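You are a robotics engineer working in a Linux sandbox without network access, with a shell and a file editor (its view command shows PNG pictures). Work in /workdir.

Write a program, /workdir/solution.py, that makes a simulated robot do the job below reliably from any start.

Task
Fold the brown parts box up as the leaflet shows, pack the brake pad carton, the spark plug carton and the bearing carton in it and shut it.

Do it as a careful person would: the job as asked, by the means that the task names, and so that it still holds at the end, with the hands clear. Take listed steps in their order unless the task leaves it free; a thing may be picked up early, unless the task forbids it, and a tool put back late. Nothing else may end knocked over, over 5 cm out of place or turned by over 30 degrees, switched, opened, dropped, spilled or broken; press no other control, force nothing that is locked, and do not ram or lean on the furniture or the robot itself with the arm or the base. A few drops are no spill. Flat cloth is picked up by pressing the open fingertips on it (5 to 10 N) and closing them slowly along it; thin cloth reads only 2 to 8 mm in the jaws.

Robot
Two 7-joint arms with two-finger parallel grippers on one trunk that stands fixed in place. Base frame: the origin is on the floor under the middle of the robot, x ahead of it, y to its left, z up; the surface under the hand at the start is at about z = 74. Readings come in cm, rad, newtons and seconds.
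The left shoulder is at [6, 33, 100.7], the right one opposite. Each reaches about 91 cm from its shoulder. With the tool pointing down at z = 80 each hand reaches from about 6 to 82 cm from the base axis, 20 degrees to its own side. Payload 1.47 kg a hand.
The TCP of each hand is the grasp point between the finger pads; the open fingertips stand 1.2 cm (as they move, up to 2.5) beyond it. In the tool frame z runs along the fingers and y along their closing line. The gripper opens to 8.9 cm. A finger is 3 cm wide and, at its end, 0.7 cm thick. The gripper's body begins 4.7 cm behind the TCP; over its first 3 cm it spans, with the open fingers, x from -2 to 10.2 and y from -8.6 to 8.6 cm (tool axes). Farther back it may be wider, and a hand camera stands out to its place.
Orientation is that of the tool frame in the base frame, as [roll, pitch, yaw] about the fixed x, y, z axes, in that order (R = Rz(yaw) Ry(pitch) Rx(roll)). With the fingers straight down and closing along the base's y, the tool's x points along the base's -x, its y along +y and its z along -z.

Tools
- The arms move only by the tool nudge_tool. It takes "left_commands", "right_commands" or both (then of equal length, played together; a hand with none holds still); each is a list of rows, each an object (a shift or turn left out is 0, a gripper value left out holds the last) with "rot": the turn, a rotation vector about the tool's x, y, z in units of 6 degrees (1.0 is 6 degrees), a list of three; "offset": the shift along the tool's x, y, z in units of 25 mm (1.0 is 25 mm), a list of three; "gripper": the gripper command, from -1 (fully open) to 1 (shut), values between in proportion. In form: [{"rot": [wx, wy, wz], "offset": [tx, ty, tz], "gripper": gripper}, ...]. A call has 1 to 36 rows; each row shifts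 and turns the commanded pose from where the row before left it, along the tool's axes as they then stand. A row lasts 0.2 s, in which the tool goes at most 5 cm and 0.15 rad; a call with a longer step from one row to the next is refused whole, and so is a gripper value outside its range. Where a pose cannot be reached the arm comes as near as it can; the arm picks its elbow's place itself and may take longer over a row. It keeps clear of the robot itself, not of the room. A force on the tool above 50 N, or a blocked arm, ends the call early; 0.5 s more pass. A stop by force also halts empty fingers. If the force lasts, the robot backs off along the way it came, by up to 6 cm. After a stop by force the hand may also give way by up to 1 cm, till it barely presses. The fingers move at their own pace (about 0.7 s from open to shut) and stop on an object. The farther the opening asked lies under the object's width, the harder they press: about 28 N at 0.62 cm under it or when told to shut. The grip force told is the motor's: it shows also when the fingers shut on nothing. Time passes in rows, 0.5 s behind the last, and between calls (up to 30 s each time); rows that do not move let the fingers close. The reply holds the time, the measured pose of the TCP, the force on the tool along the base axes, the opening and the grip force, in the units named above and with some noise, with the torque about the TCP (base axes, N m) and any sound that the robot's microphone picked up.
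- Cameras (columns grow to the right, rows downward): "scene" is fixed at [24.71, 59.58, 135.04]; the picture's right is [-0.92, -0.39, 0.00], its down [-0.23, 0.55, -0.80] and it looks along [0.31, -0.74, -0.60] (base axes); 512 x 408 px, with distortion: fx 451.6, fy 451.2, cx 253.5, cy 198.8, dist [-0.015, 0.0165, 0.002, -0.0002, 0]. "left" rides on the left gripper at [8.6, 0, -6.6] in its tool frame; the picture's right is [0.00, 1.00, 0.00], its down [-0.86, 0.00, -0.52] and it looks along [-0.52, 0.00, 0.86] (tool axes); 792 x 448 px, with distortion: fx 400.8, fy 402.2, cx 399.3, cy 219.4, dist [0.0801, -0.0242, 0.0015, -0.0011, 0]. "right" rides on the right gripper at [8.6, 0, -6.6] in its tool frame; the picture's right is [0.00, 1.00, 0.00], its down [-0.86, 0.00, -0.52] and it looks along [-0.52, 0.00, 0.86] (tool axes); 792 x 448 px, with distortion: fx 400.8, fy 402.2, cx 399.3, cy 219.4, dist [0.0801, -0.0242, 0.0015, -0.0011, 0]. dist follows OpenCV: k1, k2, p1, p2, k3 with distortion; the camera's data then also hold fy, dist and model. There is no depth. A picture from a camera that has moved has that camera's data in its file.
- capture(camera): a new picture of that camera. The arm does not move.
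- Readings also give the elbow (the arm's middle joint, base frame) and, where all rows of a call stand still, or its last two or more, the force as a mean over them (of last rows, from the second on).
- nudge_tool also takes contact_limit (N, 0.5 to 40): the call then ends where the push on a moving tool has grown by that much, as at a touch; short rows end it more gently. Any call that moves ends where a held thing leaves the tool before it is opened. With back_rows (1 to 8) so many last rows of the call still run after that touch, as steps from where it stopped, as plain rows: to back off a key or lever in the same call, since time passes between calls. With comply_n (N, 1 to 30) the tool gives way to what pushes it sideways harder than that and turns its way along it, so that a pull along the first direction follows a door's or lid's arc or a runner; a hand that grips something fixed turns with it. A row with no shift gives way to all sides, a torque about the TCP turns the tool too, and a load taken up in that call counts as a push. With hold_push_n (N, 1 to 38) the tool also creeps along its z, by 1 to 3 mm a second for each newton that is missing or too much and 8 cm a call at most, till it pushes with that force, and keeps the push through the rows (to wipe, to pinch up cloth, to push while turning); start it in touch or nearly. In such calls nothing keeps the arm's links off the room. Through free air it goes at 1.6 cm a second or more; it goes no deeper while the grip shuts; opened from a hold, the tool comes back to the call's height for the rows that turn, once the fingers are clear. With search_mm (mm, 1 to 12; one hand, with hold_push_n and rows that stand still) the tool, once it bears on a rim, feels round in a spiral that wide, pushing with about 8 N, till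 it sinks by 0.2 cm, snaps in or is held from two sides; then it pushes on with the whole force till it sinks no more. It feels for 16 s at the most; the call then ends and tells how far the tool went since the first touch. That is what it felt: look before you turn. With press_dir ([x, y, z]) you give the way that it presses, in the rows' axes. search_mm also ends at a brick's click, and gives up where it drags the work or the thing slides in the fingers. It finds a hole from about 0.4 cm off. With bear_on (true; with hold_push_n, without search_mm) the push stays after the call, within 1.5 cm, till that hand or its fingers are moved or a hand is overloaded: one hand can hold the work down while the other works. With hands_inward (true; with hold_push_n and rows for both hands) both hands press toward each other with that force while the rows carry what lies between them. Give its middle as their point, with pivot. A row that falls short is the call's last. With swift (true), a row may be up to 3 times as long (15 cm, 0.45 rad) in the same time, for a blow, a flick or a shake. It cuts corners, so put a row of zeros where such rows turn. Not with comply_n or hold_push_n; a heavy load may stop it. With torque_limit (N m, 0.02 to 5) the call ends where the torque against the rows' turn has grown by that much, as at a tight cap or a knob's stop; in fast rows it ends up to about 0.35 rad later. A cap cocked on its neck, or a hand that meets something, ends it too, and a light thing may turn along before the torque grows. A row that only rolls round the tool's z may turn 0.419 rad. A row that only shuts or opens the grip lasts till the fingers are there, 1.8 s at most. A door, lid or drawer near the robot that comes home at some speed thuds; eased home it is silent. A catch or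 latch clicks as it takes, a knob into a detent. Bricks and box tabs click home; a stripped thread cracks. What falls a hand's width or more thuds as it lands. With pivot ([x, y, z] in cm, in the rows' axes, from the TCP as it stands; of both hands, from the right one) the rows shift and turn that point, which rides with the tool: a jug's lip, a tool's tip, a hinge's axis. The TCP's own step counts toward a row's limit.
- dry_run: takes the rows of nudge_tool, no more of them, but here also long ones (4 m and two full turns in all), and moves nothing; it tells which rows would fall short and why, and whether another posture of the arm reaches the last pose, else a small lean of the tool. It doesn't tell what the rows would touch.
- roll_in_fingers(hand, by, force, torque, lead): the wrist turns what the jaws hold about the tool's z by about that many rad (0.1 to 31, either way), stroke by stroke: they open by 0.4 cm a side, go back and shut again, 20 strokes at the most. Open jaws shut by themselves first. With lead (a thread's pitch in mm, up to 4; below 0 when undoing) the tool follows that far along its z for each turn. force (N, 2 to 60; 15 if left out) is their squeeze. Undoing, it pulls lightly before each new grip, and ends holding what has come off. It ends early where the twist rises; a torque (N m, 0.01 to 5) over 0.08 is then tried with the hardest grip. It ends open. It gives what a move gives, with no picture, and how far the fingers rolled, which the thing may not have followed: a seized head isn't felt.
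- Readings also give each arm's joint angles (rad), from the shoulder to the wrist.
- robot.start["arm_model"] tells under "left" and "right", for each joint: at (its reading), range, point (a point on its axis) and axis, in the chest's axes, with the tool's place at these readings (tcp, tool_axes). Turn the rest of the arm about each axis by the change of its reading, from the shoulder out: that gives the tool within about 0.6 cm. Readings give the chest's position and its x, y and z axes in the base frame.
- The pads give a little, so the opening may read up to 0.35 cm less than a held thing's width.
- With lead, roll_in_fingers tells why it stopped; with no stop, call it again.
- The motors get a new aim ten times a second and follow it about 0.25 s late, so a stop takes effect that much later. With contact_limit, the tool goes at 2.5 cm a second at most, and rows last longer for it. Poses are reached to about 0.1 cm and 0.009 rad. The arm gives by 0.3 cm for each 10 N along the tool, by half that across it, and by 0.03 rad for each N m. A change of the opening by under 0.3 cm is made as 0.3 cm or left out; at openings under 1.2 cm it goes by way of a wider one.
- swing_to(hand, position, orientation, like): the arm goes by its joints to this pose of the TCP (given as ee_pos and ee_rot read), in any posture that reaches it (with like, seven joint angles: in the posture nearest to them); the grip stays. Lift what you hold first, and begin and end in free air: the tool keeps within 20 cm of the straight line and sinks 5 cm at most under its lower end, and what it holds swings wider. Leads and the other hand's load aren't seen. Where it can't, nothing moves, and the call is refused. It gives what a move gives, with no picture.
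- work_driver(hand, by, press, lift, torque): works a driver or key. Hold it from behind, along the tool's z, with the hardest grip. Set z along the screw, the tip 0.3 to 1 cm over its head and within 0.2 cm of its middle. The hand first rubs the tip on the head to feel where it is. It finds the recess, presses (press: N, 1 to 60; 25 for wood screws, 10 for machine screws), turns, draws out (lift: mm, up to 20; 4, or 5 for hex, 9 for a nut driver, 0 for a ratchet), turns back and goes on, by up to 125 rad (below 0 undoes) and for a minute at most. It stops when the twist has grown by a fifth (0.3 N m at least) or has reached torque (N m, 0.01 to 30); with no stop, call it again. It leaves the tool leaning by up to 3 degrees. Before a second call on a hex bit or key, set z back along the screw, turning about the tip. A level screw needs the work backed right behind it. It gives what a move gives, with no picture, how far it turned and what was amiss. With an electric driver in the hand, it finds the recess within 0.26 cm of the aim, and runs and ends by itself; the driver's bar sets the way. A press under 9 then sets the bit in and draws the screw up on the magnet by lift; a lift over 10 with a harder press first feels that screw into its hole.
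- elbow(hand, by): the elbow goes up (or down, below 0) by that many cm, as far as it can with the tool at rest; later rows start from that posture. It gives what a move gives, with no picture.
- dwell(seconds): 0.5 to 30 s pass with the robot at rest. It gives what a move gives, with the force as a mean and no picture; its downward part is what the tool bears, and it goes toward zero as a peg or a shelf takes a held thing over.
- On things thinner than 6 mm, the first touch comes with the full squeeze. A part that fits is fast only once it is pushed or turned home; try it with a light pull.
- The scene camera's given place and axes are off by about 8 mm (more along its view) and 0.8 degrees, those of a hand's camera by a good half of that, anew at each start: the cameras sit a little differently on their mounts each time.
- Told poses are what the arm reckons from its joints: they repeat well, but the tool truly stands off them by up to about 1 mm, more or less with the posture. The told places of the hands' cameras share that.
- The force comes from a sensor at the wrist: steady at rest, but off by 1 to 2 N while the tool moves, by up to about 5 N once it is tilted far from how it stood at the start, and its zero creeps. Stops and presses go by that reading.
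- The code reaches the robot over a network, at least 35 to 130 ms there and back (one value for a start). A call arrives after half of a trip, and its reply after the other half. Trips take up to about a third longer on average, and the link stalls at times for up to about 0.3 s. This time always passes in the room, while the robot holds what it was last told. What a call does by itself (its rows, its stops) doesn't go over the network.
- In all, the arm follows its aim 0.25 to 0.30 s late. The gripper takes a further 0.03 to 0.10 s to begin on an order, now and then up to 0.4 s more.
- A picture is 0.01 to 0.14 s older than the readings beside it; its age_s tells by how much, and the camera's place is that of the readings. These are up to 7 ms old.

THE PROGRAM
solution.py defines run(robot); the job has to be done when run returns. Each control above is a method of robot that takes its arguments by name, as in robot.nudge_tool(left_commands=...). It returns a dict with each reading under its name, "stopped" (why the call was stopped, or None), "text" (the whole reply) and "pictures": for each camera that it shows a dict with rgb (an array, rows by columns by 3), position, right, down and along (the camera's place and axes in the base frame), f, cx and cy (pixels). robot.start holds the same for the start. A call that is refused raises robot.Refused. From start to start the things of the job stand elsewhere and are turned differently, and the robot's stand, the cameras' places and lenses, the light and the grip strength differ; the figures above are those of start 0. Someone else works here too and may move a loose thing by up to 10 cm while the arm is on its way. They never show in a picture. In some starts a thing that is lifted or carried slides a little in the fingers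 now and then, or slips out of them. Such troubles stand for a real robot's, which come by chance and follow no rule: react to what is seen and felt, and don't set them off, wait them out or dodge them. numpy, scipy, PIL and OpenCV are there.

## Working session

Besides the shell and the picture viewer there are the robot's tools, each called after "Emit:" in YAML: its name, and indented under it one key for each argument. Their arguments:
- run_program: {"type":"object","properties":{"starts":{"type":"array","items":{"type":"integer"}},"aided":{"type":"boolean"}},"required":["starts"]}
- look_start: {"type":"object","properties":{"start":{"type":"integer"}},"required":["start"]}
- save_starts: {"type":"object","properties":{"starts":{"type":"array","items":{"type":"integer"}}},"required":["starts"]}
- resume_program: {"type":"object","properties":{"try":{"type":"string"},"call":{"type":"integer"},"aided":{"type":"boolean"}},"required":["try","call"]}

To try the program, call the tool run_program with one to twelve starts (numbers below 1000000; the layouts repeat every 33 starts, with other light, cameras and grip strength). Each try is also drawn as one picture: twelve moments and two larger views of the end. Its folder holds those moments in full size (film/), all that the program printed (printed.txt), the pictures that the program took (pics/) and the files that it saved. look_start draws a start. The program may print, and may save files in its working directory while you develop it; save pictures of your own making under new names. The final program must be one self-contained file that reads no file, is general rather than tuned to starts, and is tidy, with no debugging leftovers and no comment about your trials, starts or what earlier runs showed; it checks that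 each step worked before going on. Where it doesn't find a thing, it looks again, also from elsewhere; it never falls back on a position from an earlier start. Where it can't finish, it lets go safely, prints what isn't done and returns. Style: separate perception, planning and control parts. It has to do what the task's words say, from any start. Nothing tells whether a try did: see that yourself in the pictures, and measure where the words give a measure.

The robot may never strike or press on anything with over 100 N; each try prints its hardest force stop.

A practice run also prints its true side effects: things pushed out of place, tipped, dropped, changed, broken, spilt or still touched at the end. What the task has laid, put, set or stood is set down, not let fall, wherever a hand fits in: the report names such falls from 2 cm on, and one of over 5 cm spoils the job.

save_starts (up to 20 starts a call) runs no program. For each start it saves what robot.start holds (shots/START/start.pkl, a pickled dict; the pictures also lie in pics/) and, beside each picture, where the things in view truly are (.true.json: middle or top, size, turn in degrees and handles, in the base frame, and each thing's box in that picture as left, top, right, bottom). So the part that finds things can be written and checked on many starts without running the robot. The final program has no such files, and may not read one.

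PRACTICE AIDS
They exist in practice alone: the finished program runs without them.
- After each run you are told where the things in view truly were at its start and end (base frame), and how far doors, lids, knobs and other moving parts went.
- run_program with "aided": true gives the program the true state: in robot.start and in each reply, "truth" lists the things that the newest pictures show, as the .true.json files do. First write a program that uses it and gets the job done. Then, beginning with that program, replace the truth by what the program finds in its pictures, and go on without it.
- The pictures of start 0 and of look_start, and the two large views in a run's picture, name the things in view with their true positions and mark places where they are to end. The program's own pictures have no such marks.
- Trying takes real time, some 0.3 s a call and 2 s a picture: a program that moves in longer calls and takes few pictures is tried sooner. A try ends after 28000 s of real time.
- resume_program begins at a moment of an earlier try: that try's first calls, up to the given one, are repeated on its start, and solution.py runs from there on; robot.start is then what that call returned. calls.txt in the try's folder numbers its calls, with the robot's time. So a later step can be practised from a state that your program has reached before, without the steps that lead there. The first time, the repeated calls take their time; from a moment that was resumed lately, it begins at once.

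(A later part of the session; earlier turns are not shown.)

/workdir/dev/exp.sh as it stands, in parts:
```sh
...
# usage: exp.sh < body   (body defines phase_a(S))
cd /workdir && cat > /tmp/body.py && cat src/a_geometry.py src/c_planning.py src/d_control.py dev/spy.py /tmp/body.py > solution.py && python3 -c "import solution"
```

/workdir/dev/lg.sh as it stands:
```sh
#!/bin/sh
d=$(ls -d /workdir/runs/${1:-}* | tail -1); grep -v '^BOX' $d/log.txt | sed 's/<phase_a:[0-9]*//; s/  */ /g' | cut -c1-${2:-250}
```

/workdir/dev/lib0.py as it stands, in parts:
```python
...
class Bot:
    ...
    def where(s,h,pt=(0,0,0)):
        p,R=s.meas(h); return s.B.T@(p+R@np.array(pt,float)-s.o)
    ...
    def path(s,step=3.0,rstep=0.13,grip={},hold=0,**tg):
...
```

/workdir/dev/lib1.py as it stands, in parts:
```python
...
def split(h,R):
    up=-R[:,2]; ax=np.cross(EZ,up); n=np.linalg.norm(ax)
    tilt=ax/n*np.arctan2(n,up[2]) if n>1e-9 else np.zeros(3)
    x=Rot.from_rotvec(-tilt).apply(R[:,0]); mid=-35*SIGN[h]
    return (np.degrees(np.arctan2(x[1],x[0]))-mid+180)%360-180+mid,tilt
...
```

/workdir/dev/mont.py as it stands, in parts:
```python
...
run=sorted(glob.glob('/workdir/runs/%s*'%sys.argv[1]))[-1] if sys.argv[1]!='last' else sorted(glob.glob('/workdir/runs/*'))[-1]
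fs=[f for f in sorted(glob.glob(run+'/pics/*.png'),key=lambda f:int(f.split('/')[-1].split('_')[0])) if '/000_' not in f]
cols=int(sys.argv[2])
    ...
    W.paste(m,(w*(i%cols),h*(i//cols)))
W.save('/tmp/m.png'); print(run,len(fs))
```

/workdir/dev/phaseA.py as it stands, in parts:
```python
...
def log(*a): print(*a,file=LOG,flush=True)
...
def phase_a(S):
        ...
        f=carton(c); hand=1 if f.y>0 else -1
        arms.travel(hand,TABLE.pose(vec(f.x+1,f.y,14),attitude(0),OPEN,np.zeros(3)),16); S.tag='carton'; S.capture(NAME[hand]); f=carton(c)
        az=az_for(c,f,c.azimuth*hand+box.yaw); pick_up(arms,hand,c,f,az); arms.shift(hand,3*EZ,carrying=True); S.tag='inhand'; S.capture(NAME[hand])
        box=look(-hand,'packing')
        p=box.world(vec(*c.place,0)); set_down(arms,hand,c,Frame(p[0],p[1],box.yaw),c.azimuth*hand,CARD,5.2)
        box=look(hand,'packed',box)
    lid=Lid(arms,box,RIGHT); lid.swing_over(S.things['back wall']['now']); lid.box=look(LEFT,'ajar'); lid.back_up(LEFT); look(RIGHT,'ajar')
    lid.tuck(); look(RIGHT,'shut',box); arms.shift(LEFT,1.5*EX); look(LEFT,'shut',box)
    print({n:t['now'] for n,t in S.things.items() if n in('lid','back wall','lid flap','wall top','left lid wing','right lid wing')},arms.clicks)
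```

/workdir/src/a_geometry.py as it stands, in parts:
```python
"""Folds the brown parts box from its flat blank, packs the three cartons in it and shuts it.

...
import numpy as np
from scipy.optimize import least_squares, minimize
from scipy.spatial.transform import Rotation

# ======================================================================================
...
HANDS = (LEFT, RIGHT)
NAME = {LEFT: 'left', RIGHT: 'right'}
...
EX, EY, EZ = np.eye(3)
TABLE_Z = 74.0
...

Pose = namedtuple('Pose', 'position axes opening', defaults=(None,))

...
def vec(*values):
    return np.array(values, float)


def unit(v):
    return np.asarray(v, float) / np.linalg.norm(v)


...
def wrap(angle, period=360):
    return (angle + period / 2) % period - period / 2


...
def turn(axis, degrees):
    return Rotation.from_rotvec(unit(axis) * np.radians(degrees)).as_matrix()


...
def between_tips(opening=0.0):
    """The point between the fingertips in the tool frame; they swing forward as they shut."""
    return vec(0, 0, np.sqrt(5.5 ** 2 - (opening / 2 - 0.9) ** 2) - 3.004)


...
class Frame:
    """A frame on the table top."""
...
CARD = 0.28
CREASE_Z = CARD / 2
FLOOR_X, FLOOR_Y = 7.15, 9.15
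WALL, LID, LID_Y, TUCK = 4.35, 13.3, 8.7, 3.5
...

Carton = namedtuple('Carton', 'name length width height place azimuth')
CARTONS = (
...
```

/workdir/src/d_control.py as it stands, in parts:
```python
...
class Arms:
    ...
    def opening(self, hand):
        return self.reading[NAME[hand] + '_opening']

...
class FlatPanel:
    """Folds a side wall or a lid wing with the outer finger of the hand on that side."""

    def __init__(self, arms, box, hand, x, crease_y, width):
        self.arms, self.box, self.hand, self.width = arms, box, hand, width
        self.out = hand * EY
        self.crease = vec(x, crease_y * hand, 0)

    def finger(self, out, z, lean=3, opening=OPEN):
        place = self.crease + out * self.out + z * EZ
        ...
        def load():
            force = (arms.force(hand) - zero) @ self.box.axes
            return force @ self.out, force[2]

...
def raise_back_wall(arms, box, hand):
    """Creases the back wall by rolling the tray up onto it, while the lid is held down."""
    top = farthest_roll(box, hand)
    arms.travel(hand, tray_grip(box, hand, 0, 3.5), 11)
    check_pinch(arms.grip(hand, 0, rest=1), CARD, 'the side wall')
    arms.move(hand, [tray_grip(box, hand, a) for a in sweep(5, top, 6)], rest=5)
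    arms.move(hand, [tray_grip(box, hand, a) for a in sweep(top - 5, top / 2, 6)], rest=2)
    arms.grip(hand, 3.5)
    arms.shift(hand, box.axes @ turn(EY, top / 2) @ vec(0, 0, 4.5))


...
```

```bash
cd /workdir && python3 - <<'E'
p='src/a_geometry.py'; s=open(p).read()
s=s.replace("from scipy.optimize import least_squares, minimize\n","from scipy.optimize import least_squares\nfrom scipy.spatial import ConvexHull\n")
a=s.index("Carton = namedtuple")
s=s[:a]+'''Panel = namedtuple('Panel', 'parent hinge axis outline')


def blank():
    """The panels as they lie flat, parents first. A positive angle folds a panel up."""
    def across(*half):
        return np.array(half + tuple((x, -y) for x, y in reversed(half)))

    panels = {
        'floor': Panel(None, (FLOOR_X, 0), EY, across((-7.15, 9.15), (7.15, 9.15))),
        'front wall': Panel('floor', (-FLOOR_X, 0), EY, across((-11.45, 9.3), (-7.15, 9.3))),
        'wall top': Panel('front wall', (-11.45, 0), EY, across((-12.12, 8.85), (-11.45, 8.85))),
        'inner wall': Panel('wall top', (-12.12, 0), EY, across(
            (-16.18, 3.3), (-16.5, 3.4), (-16.5, 6.7), (-16.18, 6.8), (-16.18, 8.65), (-12.12, 8.65))),
        'back wall': Panel(None, (FLOOR_X, 0), -EY, across((7.15, 9.15), (11.5, 9.15))),
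        'lid': Panel('back wall', (11.5, 0), -EY, across((11.5, 8.7), (24.8, 8.7))),
        'flap': Panel('lid', (24.8, 0), -EY, across((24.8, 8.15), (28.3, 7.2))),
    }
    for hand in HANDS:
        side, mirror = NAME[hand] + ' side', vec(1, hand)
        panels[side] = Panel('floor', (0, FLOOR_Y * hand), hand * EX, mirror * [
            (-6.8, 9.15), (-6.8, 13.5), (6.85, 13.5), (6.85, 9.15)])
        panels[NAME[hand] + ' front ear'] = Panel(side, (-6.8, 0), EY, mirror * [
            (-6.8, 9.42), (-12.3, 9.42), (-12.3, 12.3), (-10.3, 13.3), (-6.8, 13.3)])
        panels[NAME[hand] + ' back ear'] = Panel(side, (6.85, 0), -EY, mirror * [
            (6.85, 9.42), (11.85, 9.42), (11.85, 12.3), (9.9, 13.3), (6.85, 13.3)])
        panels[NAME[hand] + ' wing'] = Panel('lid', (0, LID_Y * hand), hand * EX, mirror * [
            (12.1, 8.7), (12.3, 9.55), (13.0, 10.4), (14.2, 11.3), (15.9, 12.2), (22.8, 12.2), (24.1, 8.7)])
    return panels


PANELS = blank()


def frame_of(state):
    return Frame(state['x'], state['y'], state['yaw'])


def placements(state):
    """The turn and the shift that bring each panel from the flat blank to its place.

    A state holds the box's x, y and yaw and the angle of each panel. The floor has an angle
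    while the tray is reared up on its back crease."""
    frame = frame_of(state)
    placed = {None: (frame.axes, frame.origin)}
    for name, panel in PANELS.items():
        axes, origin = placed[panel.parent]
        hinge, fold = vec(*panel.hinge, CREASE_Z), turn(panel.axis, state[name])
        placed[name] = (axes @ fold, origin + axes @ (hinge - fold @ hinge))
    return tuple(np.array([placed[name][k] for name in PANELS]) for k in (0, 1))


'''+s[a:]
s=s.replace("    return Rotation.from_rotvec(unit(axis) * np.radians(degrees)).as_matrix()","    return cv2.Rodrigues(unit(axis) * np.radians(degrees))[0]")
open(p,'w').write(s)
E
cat > src/b_perception.py <<'E'


# ======================================================================================
# Perception
# ======================================================================================

# A state also holds how each hand camera sits off its told place: three shifts, three turns.
MOUNT = {hand: ['%s camera %d' % (NAME[hand], k) for k in range(6)] for hand in HANDS}
PALE = vec(0.8, -1.3, 1.0)      # mix of the log colours in which card is paler than wood


class View:
    """A picture from a hand camera, with the parts of it that the hands do not hide."""

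    def __init__(self, hand, picture, hand_poses):
        self.hand, self.picture = hand, picture
        self.colour = np.log(cv2.GaussianBlur(picture['rgb'].astype(np.float32), (0, 0), 0.7) + 8)
        self.clear = np.zeros(self.colour.shape[:2], np.uint8)
        self.clear[3:-3, 3:-3] = 1
        told = dict.fromkeys(MOUNT[hand], 0.0)
        for other, pose in hand_poses.items():
            for corners in hand_parts(pose.opening, with_body=other != hand):
                hull = cv2.convexHull(np.int32(self.project(pose.position + corners @ pose.axes.T, told)))
                cv2.fillConvexPoly(self.clear, hull, 0)

    def camera(self, state):
        mount = vec(*(state[key] for key in MOUNT[self.hand]))
        axes = np.column_stack([self.picture[key] for key in ('right', 'down', 'along')])
        return self.picture['position'] + axes @ mount[:3], axes @ cv2.Rodrigues(np.radians(mount[3:]))[0]

    def project(self, points, state):
        position, axes = self.camera(state)
        x, y, depth = np.moveaxis((points - position) @ axes, -1, 0)
        x, y = x / np.maximum(depth, 0.5), y / np.maximum(depth, 0.5)
        k1, k2, p1, p2, k3 = self.picture['dist']
        r2 = np.minimum(x * x + y * y, 1.6)
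        radial = 1 + r2 * (k1 + r2 * (k2 + r2 * k3))
        u = x * (radial + 2 * p1 * np.clip(y, -1, 1) + 2 * p2 * np.clip(x, -1.2, 1.2)) + p2 * r2
        v = y * (radial + 2 * p2 * np.clip(x, -1.2, 1.2) + 2 * p1 * np.clip(y, -1, 1)) + p1 * r2
        return np.stack([self.picture['f'] * u + self.picture['cx'], self.picture['fy'] * v + self.picture['cy']], -1)

    def read(self, image, pixels):
        """The image's values at the nearest pixels."""
        columns, rows = np.moveaxis(np.rint(pixels).astype(int), -1, 0)
        return image[rows.clip(0, image.shape[0] - 1), columns.clip(0, image.shape[1] - 1)]

    def shows(self, pixels):
        return self.read(self.clear, pixels) > 0


def hand_parts(opening, with_body):
    """Corners of the boxes that enclose the fingers and the body, in the tool frame."""
    tip = between_tips(opening)[2] + 0.3
    parts = [[(x, side * (opening / 2 + y), z) for x in (-1.8, 1.8)
              for y, z in ((-0.3, tip), (1.1, tip), (-0.8, -4.7), (4.2, -4.7))] for side in (-1, 1)]
    if with_body:
        parts.append([(x, y, z) for x in (-4, 5) for y in (-5, 5) for z in (-4.7, -30)])
    return np.array(parts, float)


# ---- The box's edges ----

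class Edges:
    """Short pieces of the panels' outlines, on the inner and on the outer face of the card."""

    def __init__(self):
        self.names = list(PANELS)
        self.hulls = [ConvexHull(panel.outline).equations for panel in PANELS.values()]
        pieces = [(index, [(*a, z), (*b, z)], outward, z > 0, self.crease_at(name, (a + b) / 2, outward))
                  for index, (name, panel) in enumerate(PANELS.items())
                  for a, b, outward in self.cut_up(panel.outline) for z in (CARD, 0)]
        self.panel, self.ends, self.outward, self.inner, self.crease = map(np.array, zip(*pieces))

    @staticmethod
    def cut_up(outline):
        sense = np.sign(cv2.contourArea(np.float32(outline), oriented=True))
        for a, b in zip(outline, np.roll(outline, -1, axis=0)):
            length = np.linalg.norm(b - a)
            if length > 0.8:
                stops = np.linspace(a + 0.15 * unit(b - a), b - 0.15 * unit(b - a), int(length / 2) + 2)
                yield from ((p, q, sense * np.cross(vec(*unit(b - a), 0), EZ)) for p, q in zip(stops, stops[1:]))

    def within(self, index, points):
        return (points @ self.hulls[index][:, :2].T + self.hulls[index][:, 2] < 0).all(-1)

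    def crease_at(self, name, point, outward):
        """The panel that turns about this piece of outline; -1 where the card is cut."""
        for index, (other, panel) in enumerate(PANELS.items()):
            if other != name and self.within(index, point + 0.05 * outward[:2]):
                if panel.parent == name or {name, other} == {'floor', 'back wall'}:
                    return index
                if PANELS[name].parent == other:
                    return self.names.index(name)
        return -1

    def place(self, state, chosen):
        axes, origins = (part[self.panel[chosen]] for part in placements(state))
        return np.einsum('nij,nkj->nki', axes, self.ends[chosen]) + origins[:, None]

    def visible(self, view, state):
        """The pieces that should show, their normals in the picture (pointing off the panel)
        and which of them bound a face that is turned up to the light."""
        axes, origins = placements(state)
        ends = self.place(state, slice(None))
        up = axes[self.panel, 2, 2] > 0.7
        folded = vec(*(abs(state[name]) for name in self.names))[self.crease] > 30
        on_table = up & ~self.inner & (ends[:, 0, 2] < TABLE_Z + 0.5)
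        pixels = view.project(ends, state)
        along = pixels[:, 1] - pixels[:, 0]
        length = np.linalg.norm(along, axis=1)
        shown = ((self.crease < 0) | folded) & ~on_table & view.shows(pixels).all(1) & (length > 6)
        camera = view.camera(state)[0]
        for index in range(len(self.names)):
            points, eye = (ends - origins[index]) @ axes[index], (camera - origins[index]) @ axes[index]
            for z in (0.03, CARD - 0.03):
                share = (z - points[..., 2]) / (eye[2] - points[..., 2] + 1e-9)
                hits = (points + share[..., None] * (eye - points))[..., :2]
                shown &= ~((share > 0) & (share < 1) & self.within(index, hits)).any(1)
        chosen = np.flatnonzero(shown)
        normals = along[chosen, ::-1] * (1, -1) / length[chosen, None]
        outward = np.einsum('nij,nj->ni', axes[self.panel[chosen]], self.outward[chosen])
        off = view.project(ends[chosen, 0] + 0.3 * outward, state) - pixels[chosen, 0]
        normals *= np.where((off * normals).sum(1) < 0, -1, 1)[:, None]
        return chosen, normals, (up & self.inner & (self.crease < 0))[chosen]


EDGES = Edges()


class Probe:
    """The steps in colour that a view shows across the expected edges, within some pixels."""

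    def __init__(self, view, state, reach):
        self.view = view
        self.chosen, self.normals, lit = EDGES.visible(view, state)
        ends = view.project(EDGES.place(state, self.chosen), state)
        self.middles = ends.mean(1)
        shifts = np.arange(-reach - 2, reach + 3)
        line = ends[:, :1] + np.linspace(0, 1, 9)[:, None] * (ends[:, 1:] - ends[:, :1])
        grid = np.float32(line[:, :, None] + shifts[:, None] * self.normals[:, None, None]).reshape(-1, len(shifts), 2)
        samples = cv2.remap(view.colour, grid, None, cv2.INTER_LINEAR) if len(grid) else np.zeros(0)
        profile = samples.reshape(-1, 9, len(shifts), 3).mean(1)
        step = (profile[:, :-2] - profile[:, 2:]) / 2
        size = np.sqrt((step ** 2).mean(2)) * (~lit[:, None] | (step @ PALE + step.mean(2) > 0))
        before, middle, after = size[:, :-2], size[:, 1:-1], size[:, 2:]
        peak = (middle > before) & (middle >= after) & view.shows(grid.reshape(-1, 9, len(shifts), 2)[:, 4, 2:-2])
        self.shift = shifts[2:-2] + (after - before) / np.maximum(2 * (2 * middle - before - after), 1e-6) * peak
        self.strength = peak * middle ** 2 / (middle ** 2 + 0.04 ** 2)

    def offsets(self, state):
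        """How far the edges of another state lie off the probed ones, in pixels."""
        middles = self.view.project(EDGES.place(state, self.chosen), state).mean(1)
        return ((middles - self.middles) * self.normals).sum(1)

    def pull(self, offsets, blur):
        """The step that each edge is drawn to, and how much that counts."""
        weights = self.strength ** 2 * np.exp(-0.5 * ((self.shift - offsets[:, None]) / blur) ** 2)
        total = weights.sum(1) + 1e-9
        return (weights * self.shift).sum(1) / total, total / (total + 0.15)

    def support(self):
        return (self.strength * np.exp(-0.5 * (self.shift / 1.3) ** 2)).max(1, initial=0)


def align(views, state, spread, blurs=(6, 3.5, 2, 1.2)):
    """Adjusts the entries of the state that have a spread till its edges lie on those seen."""
    keys, scale = list(spread), vec(*spread.values())
    state, moved = dict(state), np.zeros(len(keys))
    for blur in blurs:
        probes = [Probe(view, state, int(2.5 * blur) + 3) for view in views]
        slopes = np.column_stack([np.concatenate([probe.offsets({**state, key: state[key] + 0.01}) for probe in probes])
                                  for key in keys]) / 0.01 * scale
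        bounds = np.cumsum([len(probe.chosen) for probe in probes])[:-1]
        change = np.zeros(len(keys))
        for _ in range(8):
            pulls = [probe.pull(offsets, blur) for probe, offsets in zip(probes, np.split(slopes @ change, bounds))]
            target, weight = (np.concatenate(part) for part in zip(*pulls))
            weighted = slopes.T * weight / (2 * blur) ** 2
            change = np.linalg.solve(weighted @ slopes + np.eye(len(keys)), weighted @ target - moved)
        moved += change
        state.update({key: state[key] + step for key, step in zip(keys, change * scale)})
    return state


def support(views, state):
    """The share of the expected edges that are seen; few edges count for little."""
    seen = np.concatenate([Probe(view, state, 4).support() for view in views])
    return seen.sum() / (len(seen) + 8)


def search_box(views, state, reach, swing, count=4):
    """The likeliest places of the box within a reach and a swing of the state's."""
    shifts, turns = np.arange(-reach, reach + 0.1, 0.8), np.arange(-swing, swing + 0.1, 2.5)
    grid = np.stack(np.meshgrid(shifts, shifts, [0], indexing='ij'), -1).reshape(-1, 1, 3)
    score = np.zeros((len(turns), len(grid)))
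    centre = frame_of(state).origin
    for view in views:
        pale = cv2.GaussianBlur(view.colour @ PALE, (0, 0), 3)
        axes, _ = placements(state)
        chosen = np.flatnonzero(EDGES.inner & (EDGES.crease < 0) & (axes[EDGES.panel, 2, 2] > 0.7))
        middles = EDGES.place(state, chosen).mean(1) - centre
        outward = 0.8 * np.einsum('nij,nj->ni', axes[EDGES.panel[chosen]], EDGES.outward[chosen])
        for k, angle in enumerate(turns):
            inside, outside = (view.project(centre + grid + (middles + sign * outward) @ turn(EZ, angle).T, state)
                               for sign in (-1, 1))
            step = view.read(pale, inside) - view.read(pale, outside)
            score[k] += (step.clip(-0.15, 0.15) * (view.shows(inside) & view.shows(outside))).sum(1)
    found = []
    for _ in range(count):
        k, place = np.unravel_index(score.argmax(), score.shape)
        x, y, _ = centre + grid[place, 0]
        found.append({**state, 'x': x, 'y': y, 'yaw': state['yaw'] + turns[k]})
        score[np.ix_(abs(turns - turns[k]) < 6, np.linalg.norm(grid - grid[place], axis=2)[:, 0] < 2)] = -np.inf
    return found
E
cat > dev/data.py <<'E'
import sys,glob,json,pickle,os
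sys.path.insert(0,'/workdir/dev')
exec(''.join(open('/workdir/src/'+f).read() for f in ('a_geometry.py','b_perception.py')))
np.set_printoptions(precision=2,suppress=True,linewidth=200)
def picture(path):
    c=json.load(open(path.replace('.png','.json'))); c={k:np.array(v) if isinstance(v,list) else v for k,v in c.items()}; c['rgb']=cv2.imread(path)[:,:,::-1].copy(); return c
def hp(p): return Pose(np.array(p[0]),Rotation.from_euler('xyz',p[1]).as_matrix(),p[2])
HAND={'left':1,'right':-1}
ZERO={**dict.fromkeys(PANELS,0.0),**dict.fromkeys(MOUNT[1]+MOUNT[-1],0.0)}
def true_state(truth,prev):
    T={t['name'].replace('brown parts box','').strip().replace('lid wing','wing').replace('lid flap','flap'):t for t in truth}
    s=dict(prev)
    for n in PANELS:
        if n in T: s[n]=T[n]['now']
    tilt=T['']['tilt'] if '' in T else s['floor']
    if tilt>5 and s['back wall']>5: s['floor']=s['back wall'] if 'back wall' in T else prev['floor']; s['back wall']=0.0
    elif '' in T: s['floor']=0.0
    obs=[(n,np.array(T[n]['pivot'])) for n in PANELS if n in T]
    def f(v):
        A,O=placements({**s,'x':v[0],'y':v[1],'yaw':v[2]}); r=[]
        for n,p in obs:
            k=list(PANELS).index(n); P=PANELS[n]
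            if 'ear' in n or 'wing' in n: continue
            h=vec(*P.hinge,CREASE_Z); r+=list((A[k]@h+O[k]-p)[:2])
        return np.r_[r,1e-3*(v-v0)]
    b=T.get('',None); v0=vec(b['centre'][0],b['centre'][1],wrap(b['yaw']+90)) if b else vec(prev['x'],prev['y'],prev['yaw'])
    s['x'],s['y'],s['yaw']=least_squares(f,v0).x
    return s,T
def start_views(k):
    S=pickle.load(open('/workdir/shots/%d/start.pkl'%k,'rb')); P={h:hp([S[n+'_ee_pos'],S[n+'_ee_rot'],S[n+'_opening']]) for n,h in HAND.items()}
    return [View(h,S['pictures'][n],P) for n,h in HAND.items()],P
def run_views(run):
    d=glob.glob('/workdir/runs/'+run)[0]; T=json.load(open(d+'/truth.json'))
    fs=[f for f in sorted(glob.glob(d+'/pics/*.png'),key=lambda f:int(f.split('/')[-1].split('_')[0])) if '/000_' not in f]
    k=int(d.split('start')[1]); out=[]; s=dict(ZERO)
    sv=[]
    if os.path.exists('/workdir/shots/%d'%k):
        P=start_views(k)[1]; sv=[View(h,picture(d+'/pics/000_%s.png'%n),P) for n,h in HAND.items()]
    for f,t in zip(fs,T):
        v=View(HAND[t['camera']],picture(f),{HAND[n]:hp(p) for n,p in t['pose'].items()}); v.tag=t['tag']; v.poses={HAND[n]:hp(p) for n,p in t['pose'].items()}
        if t['truth'] is not None: s,v.T=true_state(t['truth'],s); v.true=s
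        out.append(v)
    return sv,out
def overlay(v,s,sc=2):
    im=cv2.resize(v.picture['rgb'][:,:,::-1],None,fx=sc,fy=sc,interpolation=cv2.INTER_CUBIC); im[cv2.resize(v.clear,None,fx=sc,fy=sc,interpolation=0)==0,0]=110
    P=Probe(v,s,4); E=v.project(EDGES.place(s,P.chosen),s)
    for e,w in zip(E,P.support()):
        m=e.mean(0); e=m+(e-m)*0.5
        cv2.line(im,*[tuple(np.int32(((q+0.5)*sc-0.5)*16)) for q in e],(0,255,0) if w>0.45 else (0,0,255),1,cv2.LINE_AA,4)
    return im
def mosaic(ims,cols,path='/tmp/m.png'):
    ims=ims+[ims[0]*0]*(-len(ims)%cols); cv2.imwrite(path,np.vstack([np.hstack(ims[i:i+cols]) for i in range(0,len(ims),cols)]))
POSE3={'x':1,'y':1,'yaw':3}
E
cat > /tmp/t.py <<'E'
exec(open('/workdir/dev/data.py').read())
import time
print(len(EDGES.panel))
for run in ('035_start9','035_start12','035_start5','033_start1'):
    sv,V=run_views(run); views=sv+V[:6]; t=time.time()
    c=search_box(sv+V[2:4],{**ZERO,'x':53,'y':0,'yaw':0},22,55); t1=time.time()-t
    tr=V[0].true; print(run,'true',vec(tr['x'],tr['y'],tr['yaw']),[vec(s['x'],s['y'],s['yaw']) for s in c[:2]],round(t1,1))
    sp={**POSE3,**{k:0.45 for h in HANDS for k in MOUNT[h]}}; t=time.time()
    s=align(views,c[0],sp,(8,6,4,3,2,1.2,1.2)); print('  fit',vec(s['x'],s['y'],s['yaw']),vec(*[s[k] for k in MOUNT[1]]),vec(*[s[k] for k in MOUNT[-1]]),vec(*[support([v],s) for v in views]),round(time.time()-t,1))
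    if run=='035_start9': mosaic([overlay(v,s,1.2) for v in (views[0],views[4],views[6],views[7])],2)
E
python3 /tmp/t.py
```

```text
604
035_start9 true [58.15 -5.7  27.58] [array([58.2, -6. , 27.5]), array([58.2, -4.4, 35. ])] 7.0
  fit [58.07 -5.79 27.79] [-0.26  0.52  0.23 -0.12  0.13 -0.35] [-0.23 -0.52  0.13 -0.4   0.05 -0.18] [0.73 0.75 0.61 0.72 0.67 0.69 0.75 0.72] 0.6
035_start12 true [48.03 -3.32 -2.51] [array([47.8, -2.8, -2.5]), array([50.2, -3.6, -5. ])] 7.0
  fit [48.   -3.28 -2.38] [-0.08  0.09 -0.11  0.01  0.33 -0.4 ] [ 0.31  0.01  0.61 -0.29 -0.    0.18] [0.65 0.72 0.6  0.69 0.68 0.7  0.74 0.74] 0.6
035_start5 true [ 52.79  -1.55 -29.5 ] [array([ 52.6,  -1.2, -30. ]), array([ 50.2,   0.4, -30. ])] 6.5
  fit [ 52.83  -1.55 -29.47] [-0.52 -0.11 -0.45 -0.81  0.03 -0.41] [ 0.26 -0.44  0.61 -0.25  0.17 -0.14] [0.6  0.76 0.43 0.68 0.63 0.66 0.72 0.77] 0.6
033_start1 true [ 48.61  14.8  -12.42] [array([ 48.6,  14.8, -12.5]), array([ 46.2,  15.6, -12.5])] 6.5
  fit [ 48.53  14.78 -12.4 ] [ 0.35  0.13 -0.34  0.2  -0.16 -0.15] [ 0.15  0.07 -0.57  0.13  0.18  0.04] [0.67 0.69 0.66 0.   0.67 0.69 0.75 0.7 ] 0.5
```

View /tmp/m.png

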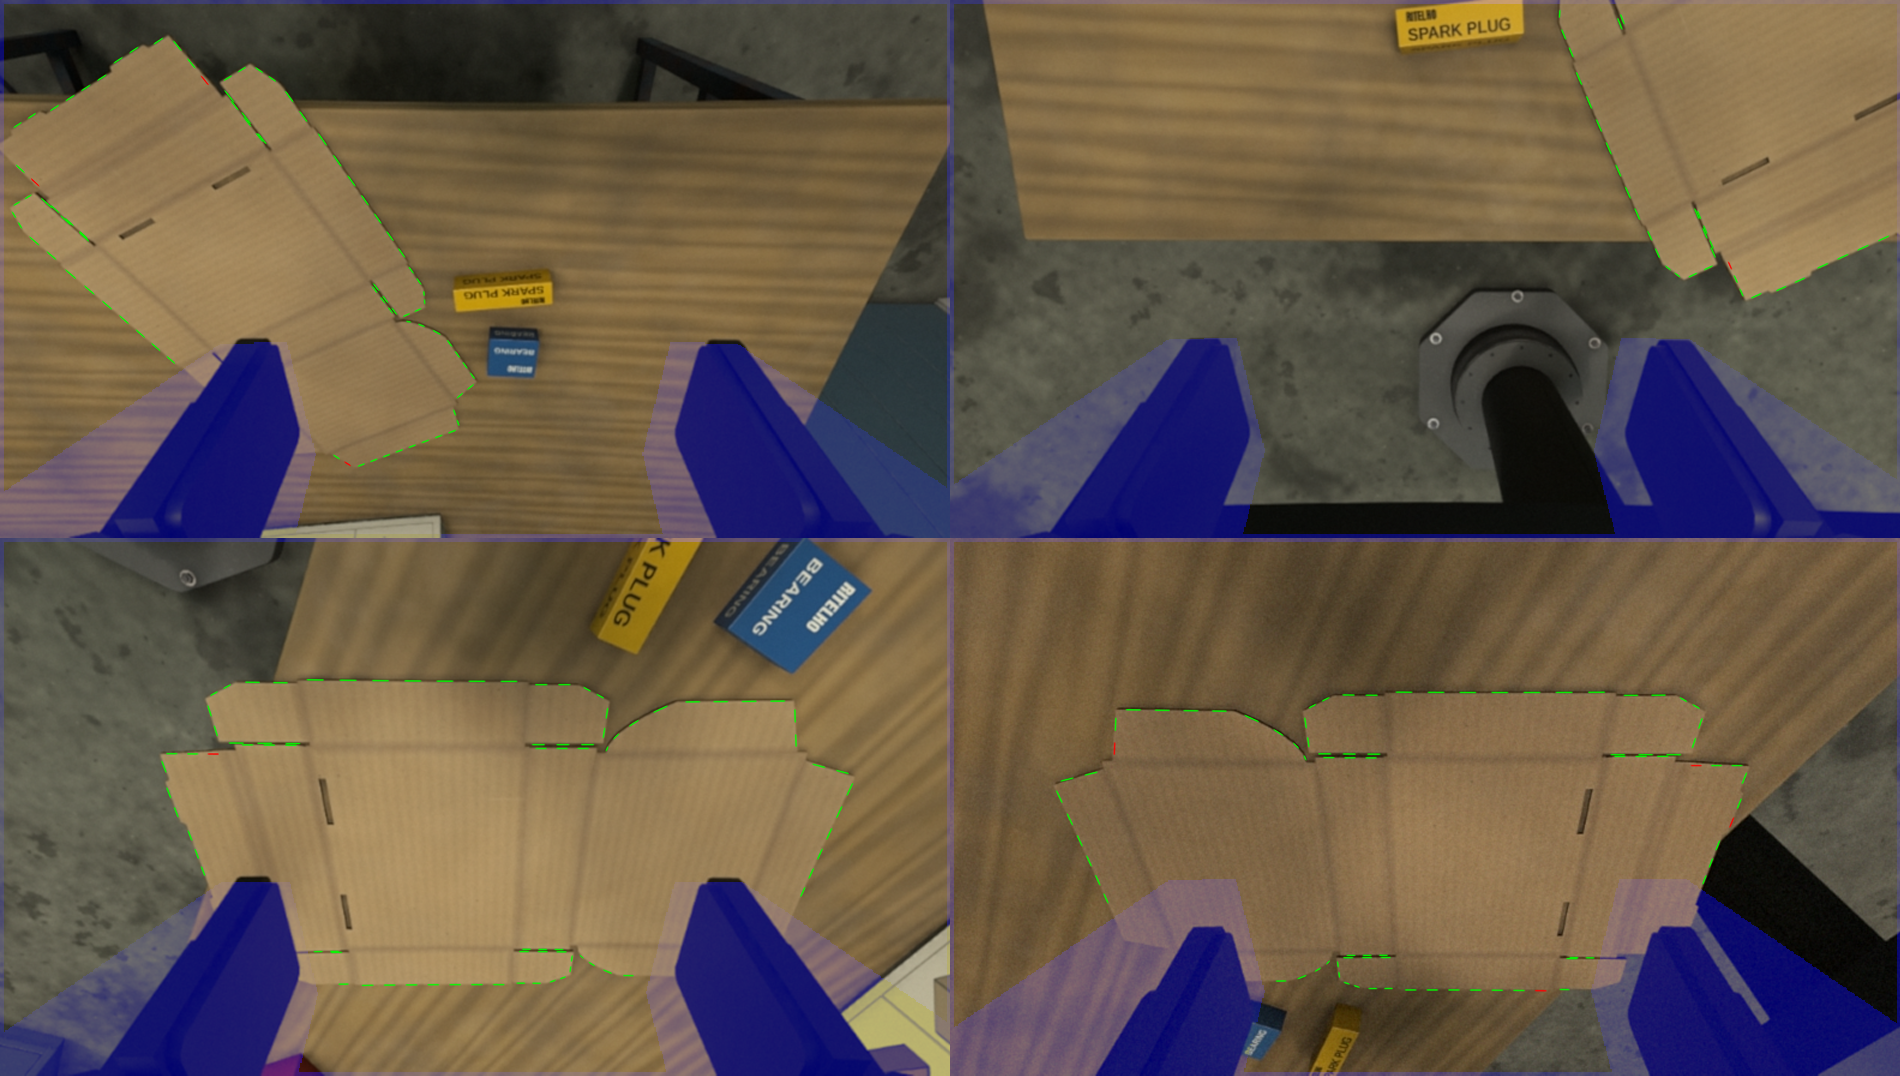

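```bash
cd /workdir && ls -la . src dev runs | head -120 && wc -l src/*.py dev/*.py
```

```text
.:
total 64
drwxr-xr-x  8 agent agent  4096 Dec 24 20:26 .
drwxr-xr-x 22 root  root   4096 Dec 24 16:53 ..
drwxr-xr-x  2 agent agent  4096 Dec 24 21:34 dev
-rw-r--r--  1 agent agent     0 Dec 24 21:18 log.txt
drwxr-xr-x  2 agent agent  4096 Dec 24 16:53 pics
drwxr-xr-x 51 agent agent  4096 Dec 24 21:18 runs
drwxr-xr-x 22 agent agent  4096 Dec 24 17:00 shots
-rw-r--r--  1 agent agent 30761 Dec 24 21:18 solution.py
drwxr-xr-x  2 agent agent  4096 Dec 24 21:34 src
drwxr-xr-x  3 agent agent  4096 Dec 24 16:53 start0

dev:
total 76
drwxr-xr-x 2 agent agent  4096 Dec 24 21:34 .
drwxr-xr-x 8 agent agent  4096 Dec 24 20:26 ..
-rwxr-xr-x 1 agent agent   143 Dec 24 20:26 buildA.sh
-rw-r--r-- 1 agent agent  3202 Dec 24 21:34 data.py
-rw-r--r-- 1 agent agent  1629 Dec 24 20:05 e.py
-rwxr-xr-x 1 agent agent   225 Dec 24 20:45 exp.sh
-rw-r--r-- 1 agent agent   896 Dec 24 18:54 ik.py
-rwxr-xr-x 1 agent agent   139 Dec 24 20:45 lg.sh
-rw-r--r-- 1 agent agent  5898 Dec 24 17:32 lib0.py
-rw-r--r-- 1 agent agent 15869 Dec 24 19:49 lib1.py
-rw-r--r-- 1 agent agent  1041 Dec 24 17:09 mont.py
-rw-r--r-- 1 agent agent  7140 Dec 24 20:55 phaseA.py
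-rw-r--r-- 1 agent agent  2735 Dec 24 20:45 spy.py
-rw-r--r-- 1 agent agent  1378 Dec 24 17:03 vis.py

runs:
total 204
drwxr-xr-x 51 agent agent 4096 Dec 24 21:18 .
drwxr-xr-x  8 agent agent 4096 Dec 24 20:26 ..
drwxr-xr-x  4 agent agent 4096 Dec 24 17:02 002_start0
drwxr-xr-x  4 agent agent 4096 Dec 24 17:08 003_start0
drwxr-xr-x  4 agent agent 4096 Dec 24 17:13 004_start0
drwxr-xr-x  4 agent agent 4096 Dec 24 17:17 005_start0
drwxr-xr-x  4 agent agent 4096 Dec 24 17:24 006_start0
drwxr-xr-x  4 agent agent 4096 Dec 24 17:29 007_start10
drwxr-xr-x  4 agent agent 4096 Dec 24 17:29 007_start12
drwxr-xr-x  4 agent agent 4096 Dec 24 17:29 007_start2
drwxr-xr-x  4 agent agent 4096 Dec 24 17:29 007_start8
drwxr-xr-x  4 agent agent 4096 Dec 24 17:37 008_start12
drwxr-xr-x  4 agent agent 4096 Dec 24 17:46 009_start12
drwxr-xr-x  4 agent agent 4096 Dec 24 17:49 010_start12
drwxr-xr-x  4 agent agent 4096 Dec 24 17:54 011_start12
drwxr-xr-x  4 agent agent 4096 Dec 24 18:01 012_start12
drwxr-xr-x  4 agent agent 4096 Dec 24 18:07 013_start12
drwxr-xr-x  4 agent agent 4096 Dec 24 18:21 014_start12
drwxr-xr-x  4 agent agent 4096 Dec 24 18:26 015_start12
drwxr-xr-x  4 agent agent 4096 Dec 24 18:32 016_start12
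drwxr-xr-x  4 agent agent 4096 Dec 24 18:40 017_start12
drwxr-xr-x  4 agent agent 4096 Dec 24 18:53 018_start12
drwxr-xr-x  4 agent agent 4096 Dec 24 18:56 019_start12
drwxr-xr-x  4 agent agent 4096 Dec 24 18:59 020_start12
drwxr-xr-x  4 agent agent 4096 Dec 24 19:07 021_start12
drwxr-xr-x  4 agent agent 4096 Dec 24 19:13 022_start12
drwxr-xr-x  4 agent agent 4096 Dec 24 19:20 023_start12
drwxr-xr-x  4 agent agent 4096 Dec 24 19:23 024_start12
drwxr-xr-x  4 agent agent 4096 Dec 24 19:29 025_start12
drwxr-xr-x  4 agent agent 4096 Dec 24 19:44 026_start12
drwxr-xr-x  4 agent agent 4096 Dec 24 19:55 027_start12
drwxr-xr-x  4 agent agent 4096 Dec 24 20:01 028_start12
drwxr-xr-x  4 agent agent 4096 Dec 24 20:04 029_start12
drwxr-xr-x  4 agent agent 4096 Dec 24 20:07 030_start12
drwxr-xr-x  4 agent agent 4096 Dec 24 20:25 031_start0
drwxr-xr-x  4 agent agent 4096 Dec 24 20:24 031_start1
drwxr-xr-x  4 agent agent 4096 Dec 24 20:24 031_start12
drwxr-xr-x  4 agent agent 4096 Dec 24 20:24 031_start14
drwxr-xr-x  4 agent agent 4096 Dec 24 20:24 031_start5
drwxr-xr-x  4 agent agent 4096 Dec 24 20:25 031_start9
drwxr-xr-x  4 agent agent 4096 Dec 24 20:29 032_start1
drwxr-xr-x  4 agent agent 4096 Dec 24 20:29 032_start12
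drwxr-xr-x  4 agent agent 4096 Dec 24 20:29 032_start9
drwxr-xr-x  4 agent agent 4096 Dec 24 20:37 033_start1
drwxr-xr-x  4 agent agent 4096 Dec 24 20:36 033_start12
drwxr-xr-x  4 agent agent 4096 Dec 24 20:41 033_start9
drwxr-xr-x  4 agent agent 4096 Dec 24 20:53 034_start9
drwxr-xr-x  4 agent agent 4096 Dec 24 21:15 035_start12
drwxr-xr-x  4 agent agent 4096 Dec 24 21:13 035_start5
drwxr-xr-x  4 agent agent 4096 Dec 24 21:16 035_start9
drwxr-xr-x  4 agent agent 4096 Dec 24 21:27 036_start12

src:
total 52
drwxr-xr-x 2 agent agent  4096 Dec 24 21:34 .
drwxr-xr-x 8 agent agent  4096 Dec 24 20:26 ..
-rw-r--r-- 1 agent agent  6457 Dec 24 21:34 a_geometry.py
-rw-r--r-- 1 agent agent 11552 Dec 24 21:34 b_perception.py
-rw-r--r-- 1 agent agent  3655 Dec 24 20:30 c_planning.py
-rw-r--r-- 1 agent agent 20135 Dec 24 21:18 d_control.py
  176 src/a_geometry.py
  214 src/b_perception.py
   86 src/c_planning.py
  440 src/d_control.py
   53 dev/data.py
   23 dev/e.py
   16 dev/ik.py
  110 dev/lib0.py
  269 dev/lib1.py
   22 dev/mont.py
  109 dev/phaseA.py
   38 dev/spy.py
   26 dev/vis.py
 1582 total
```

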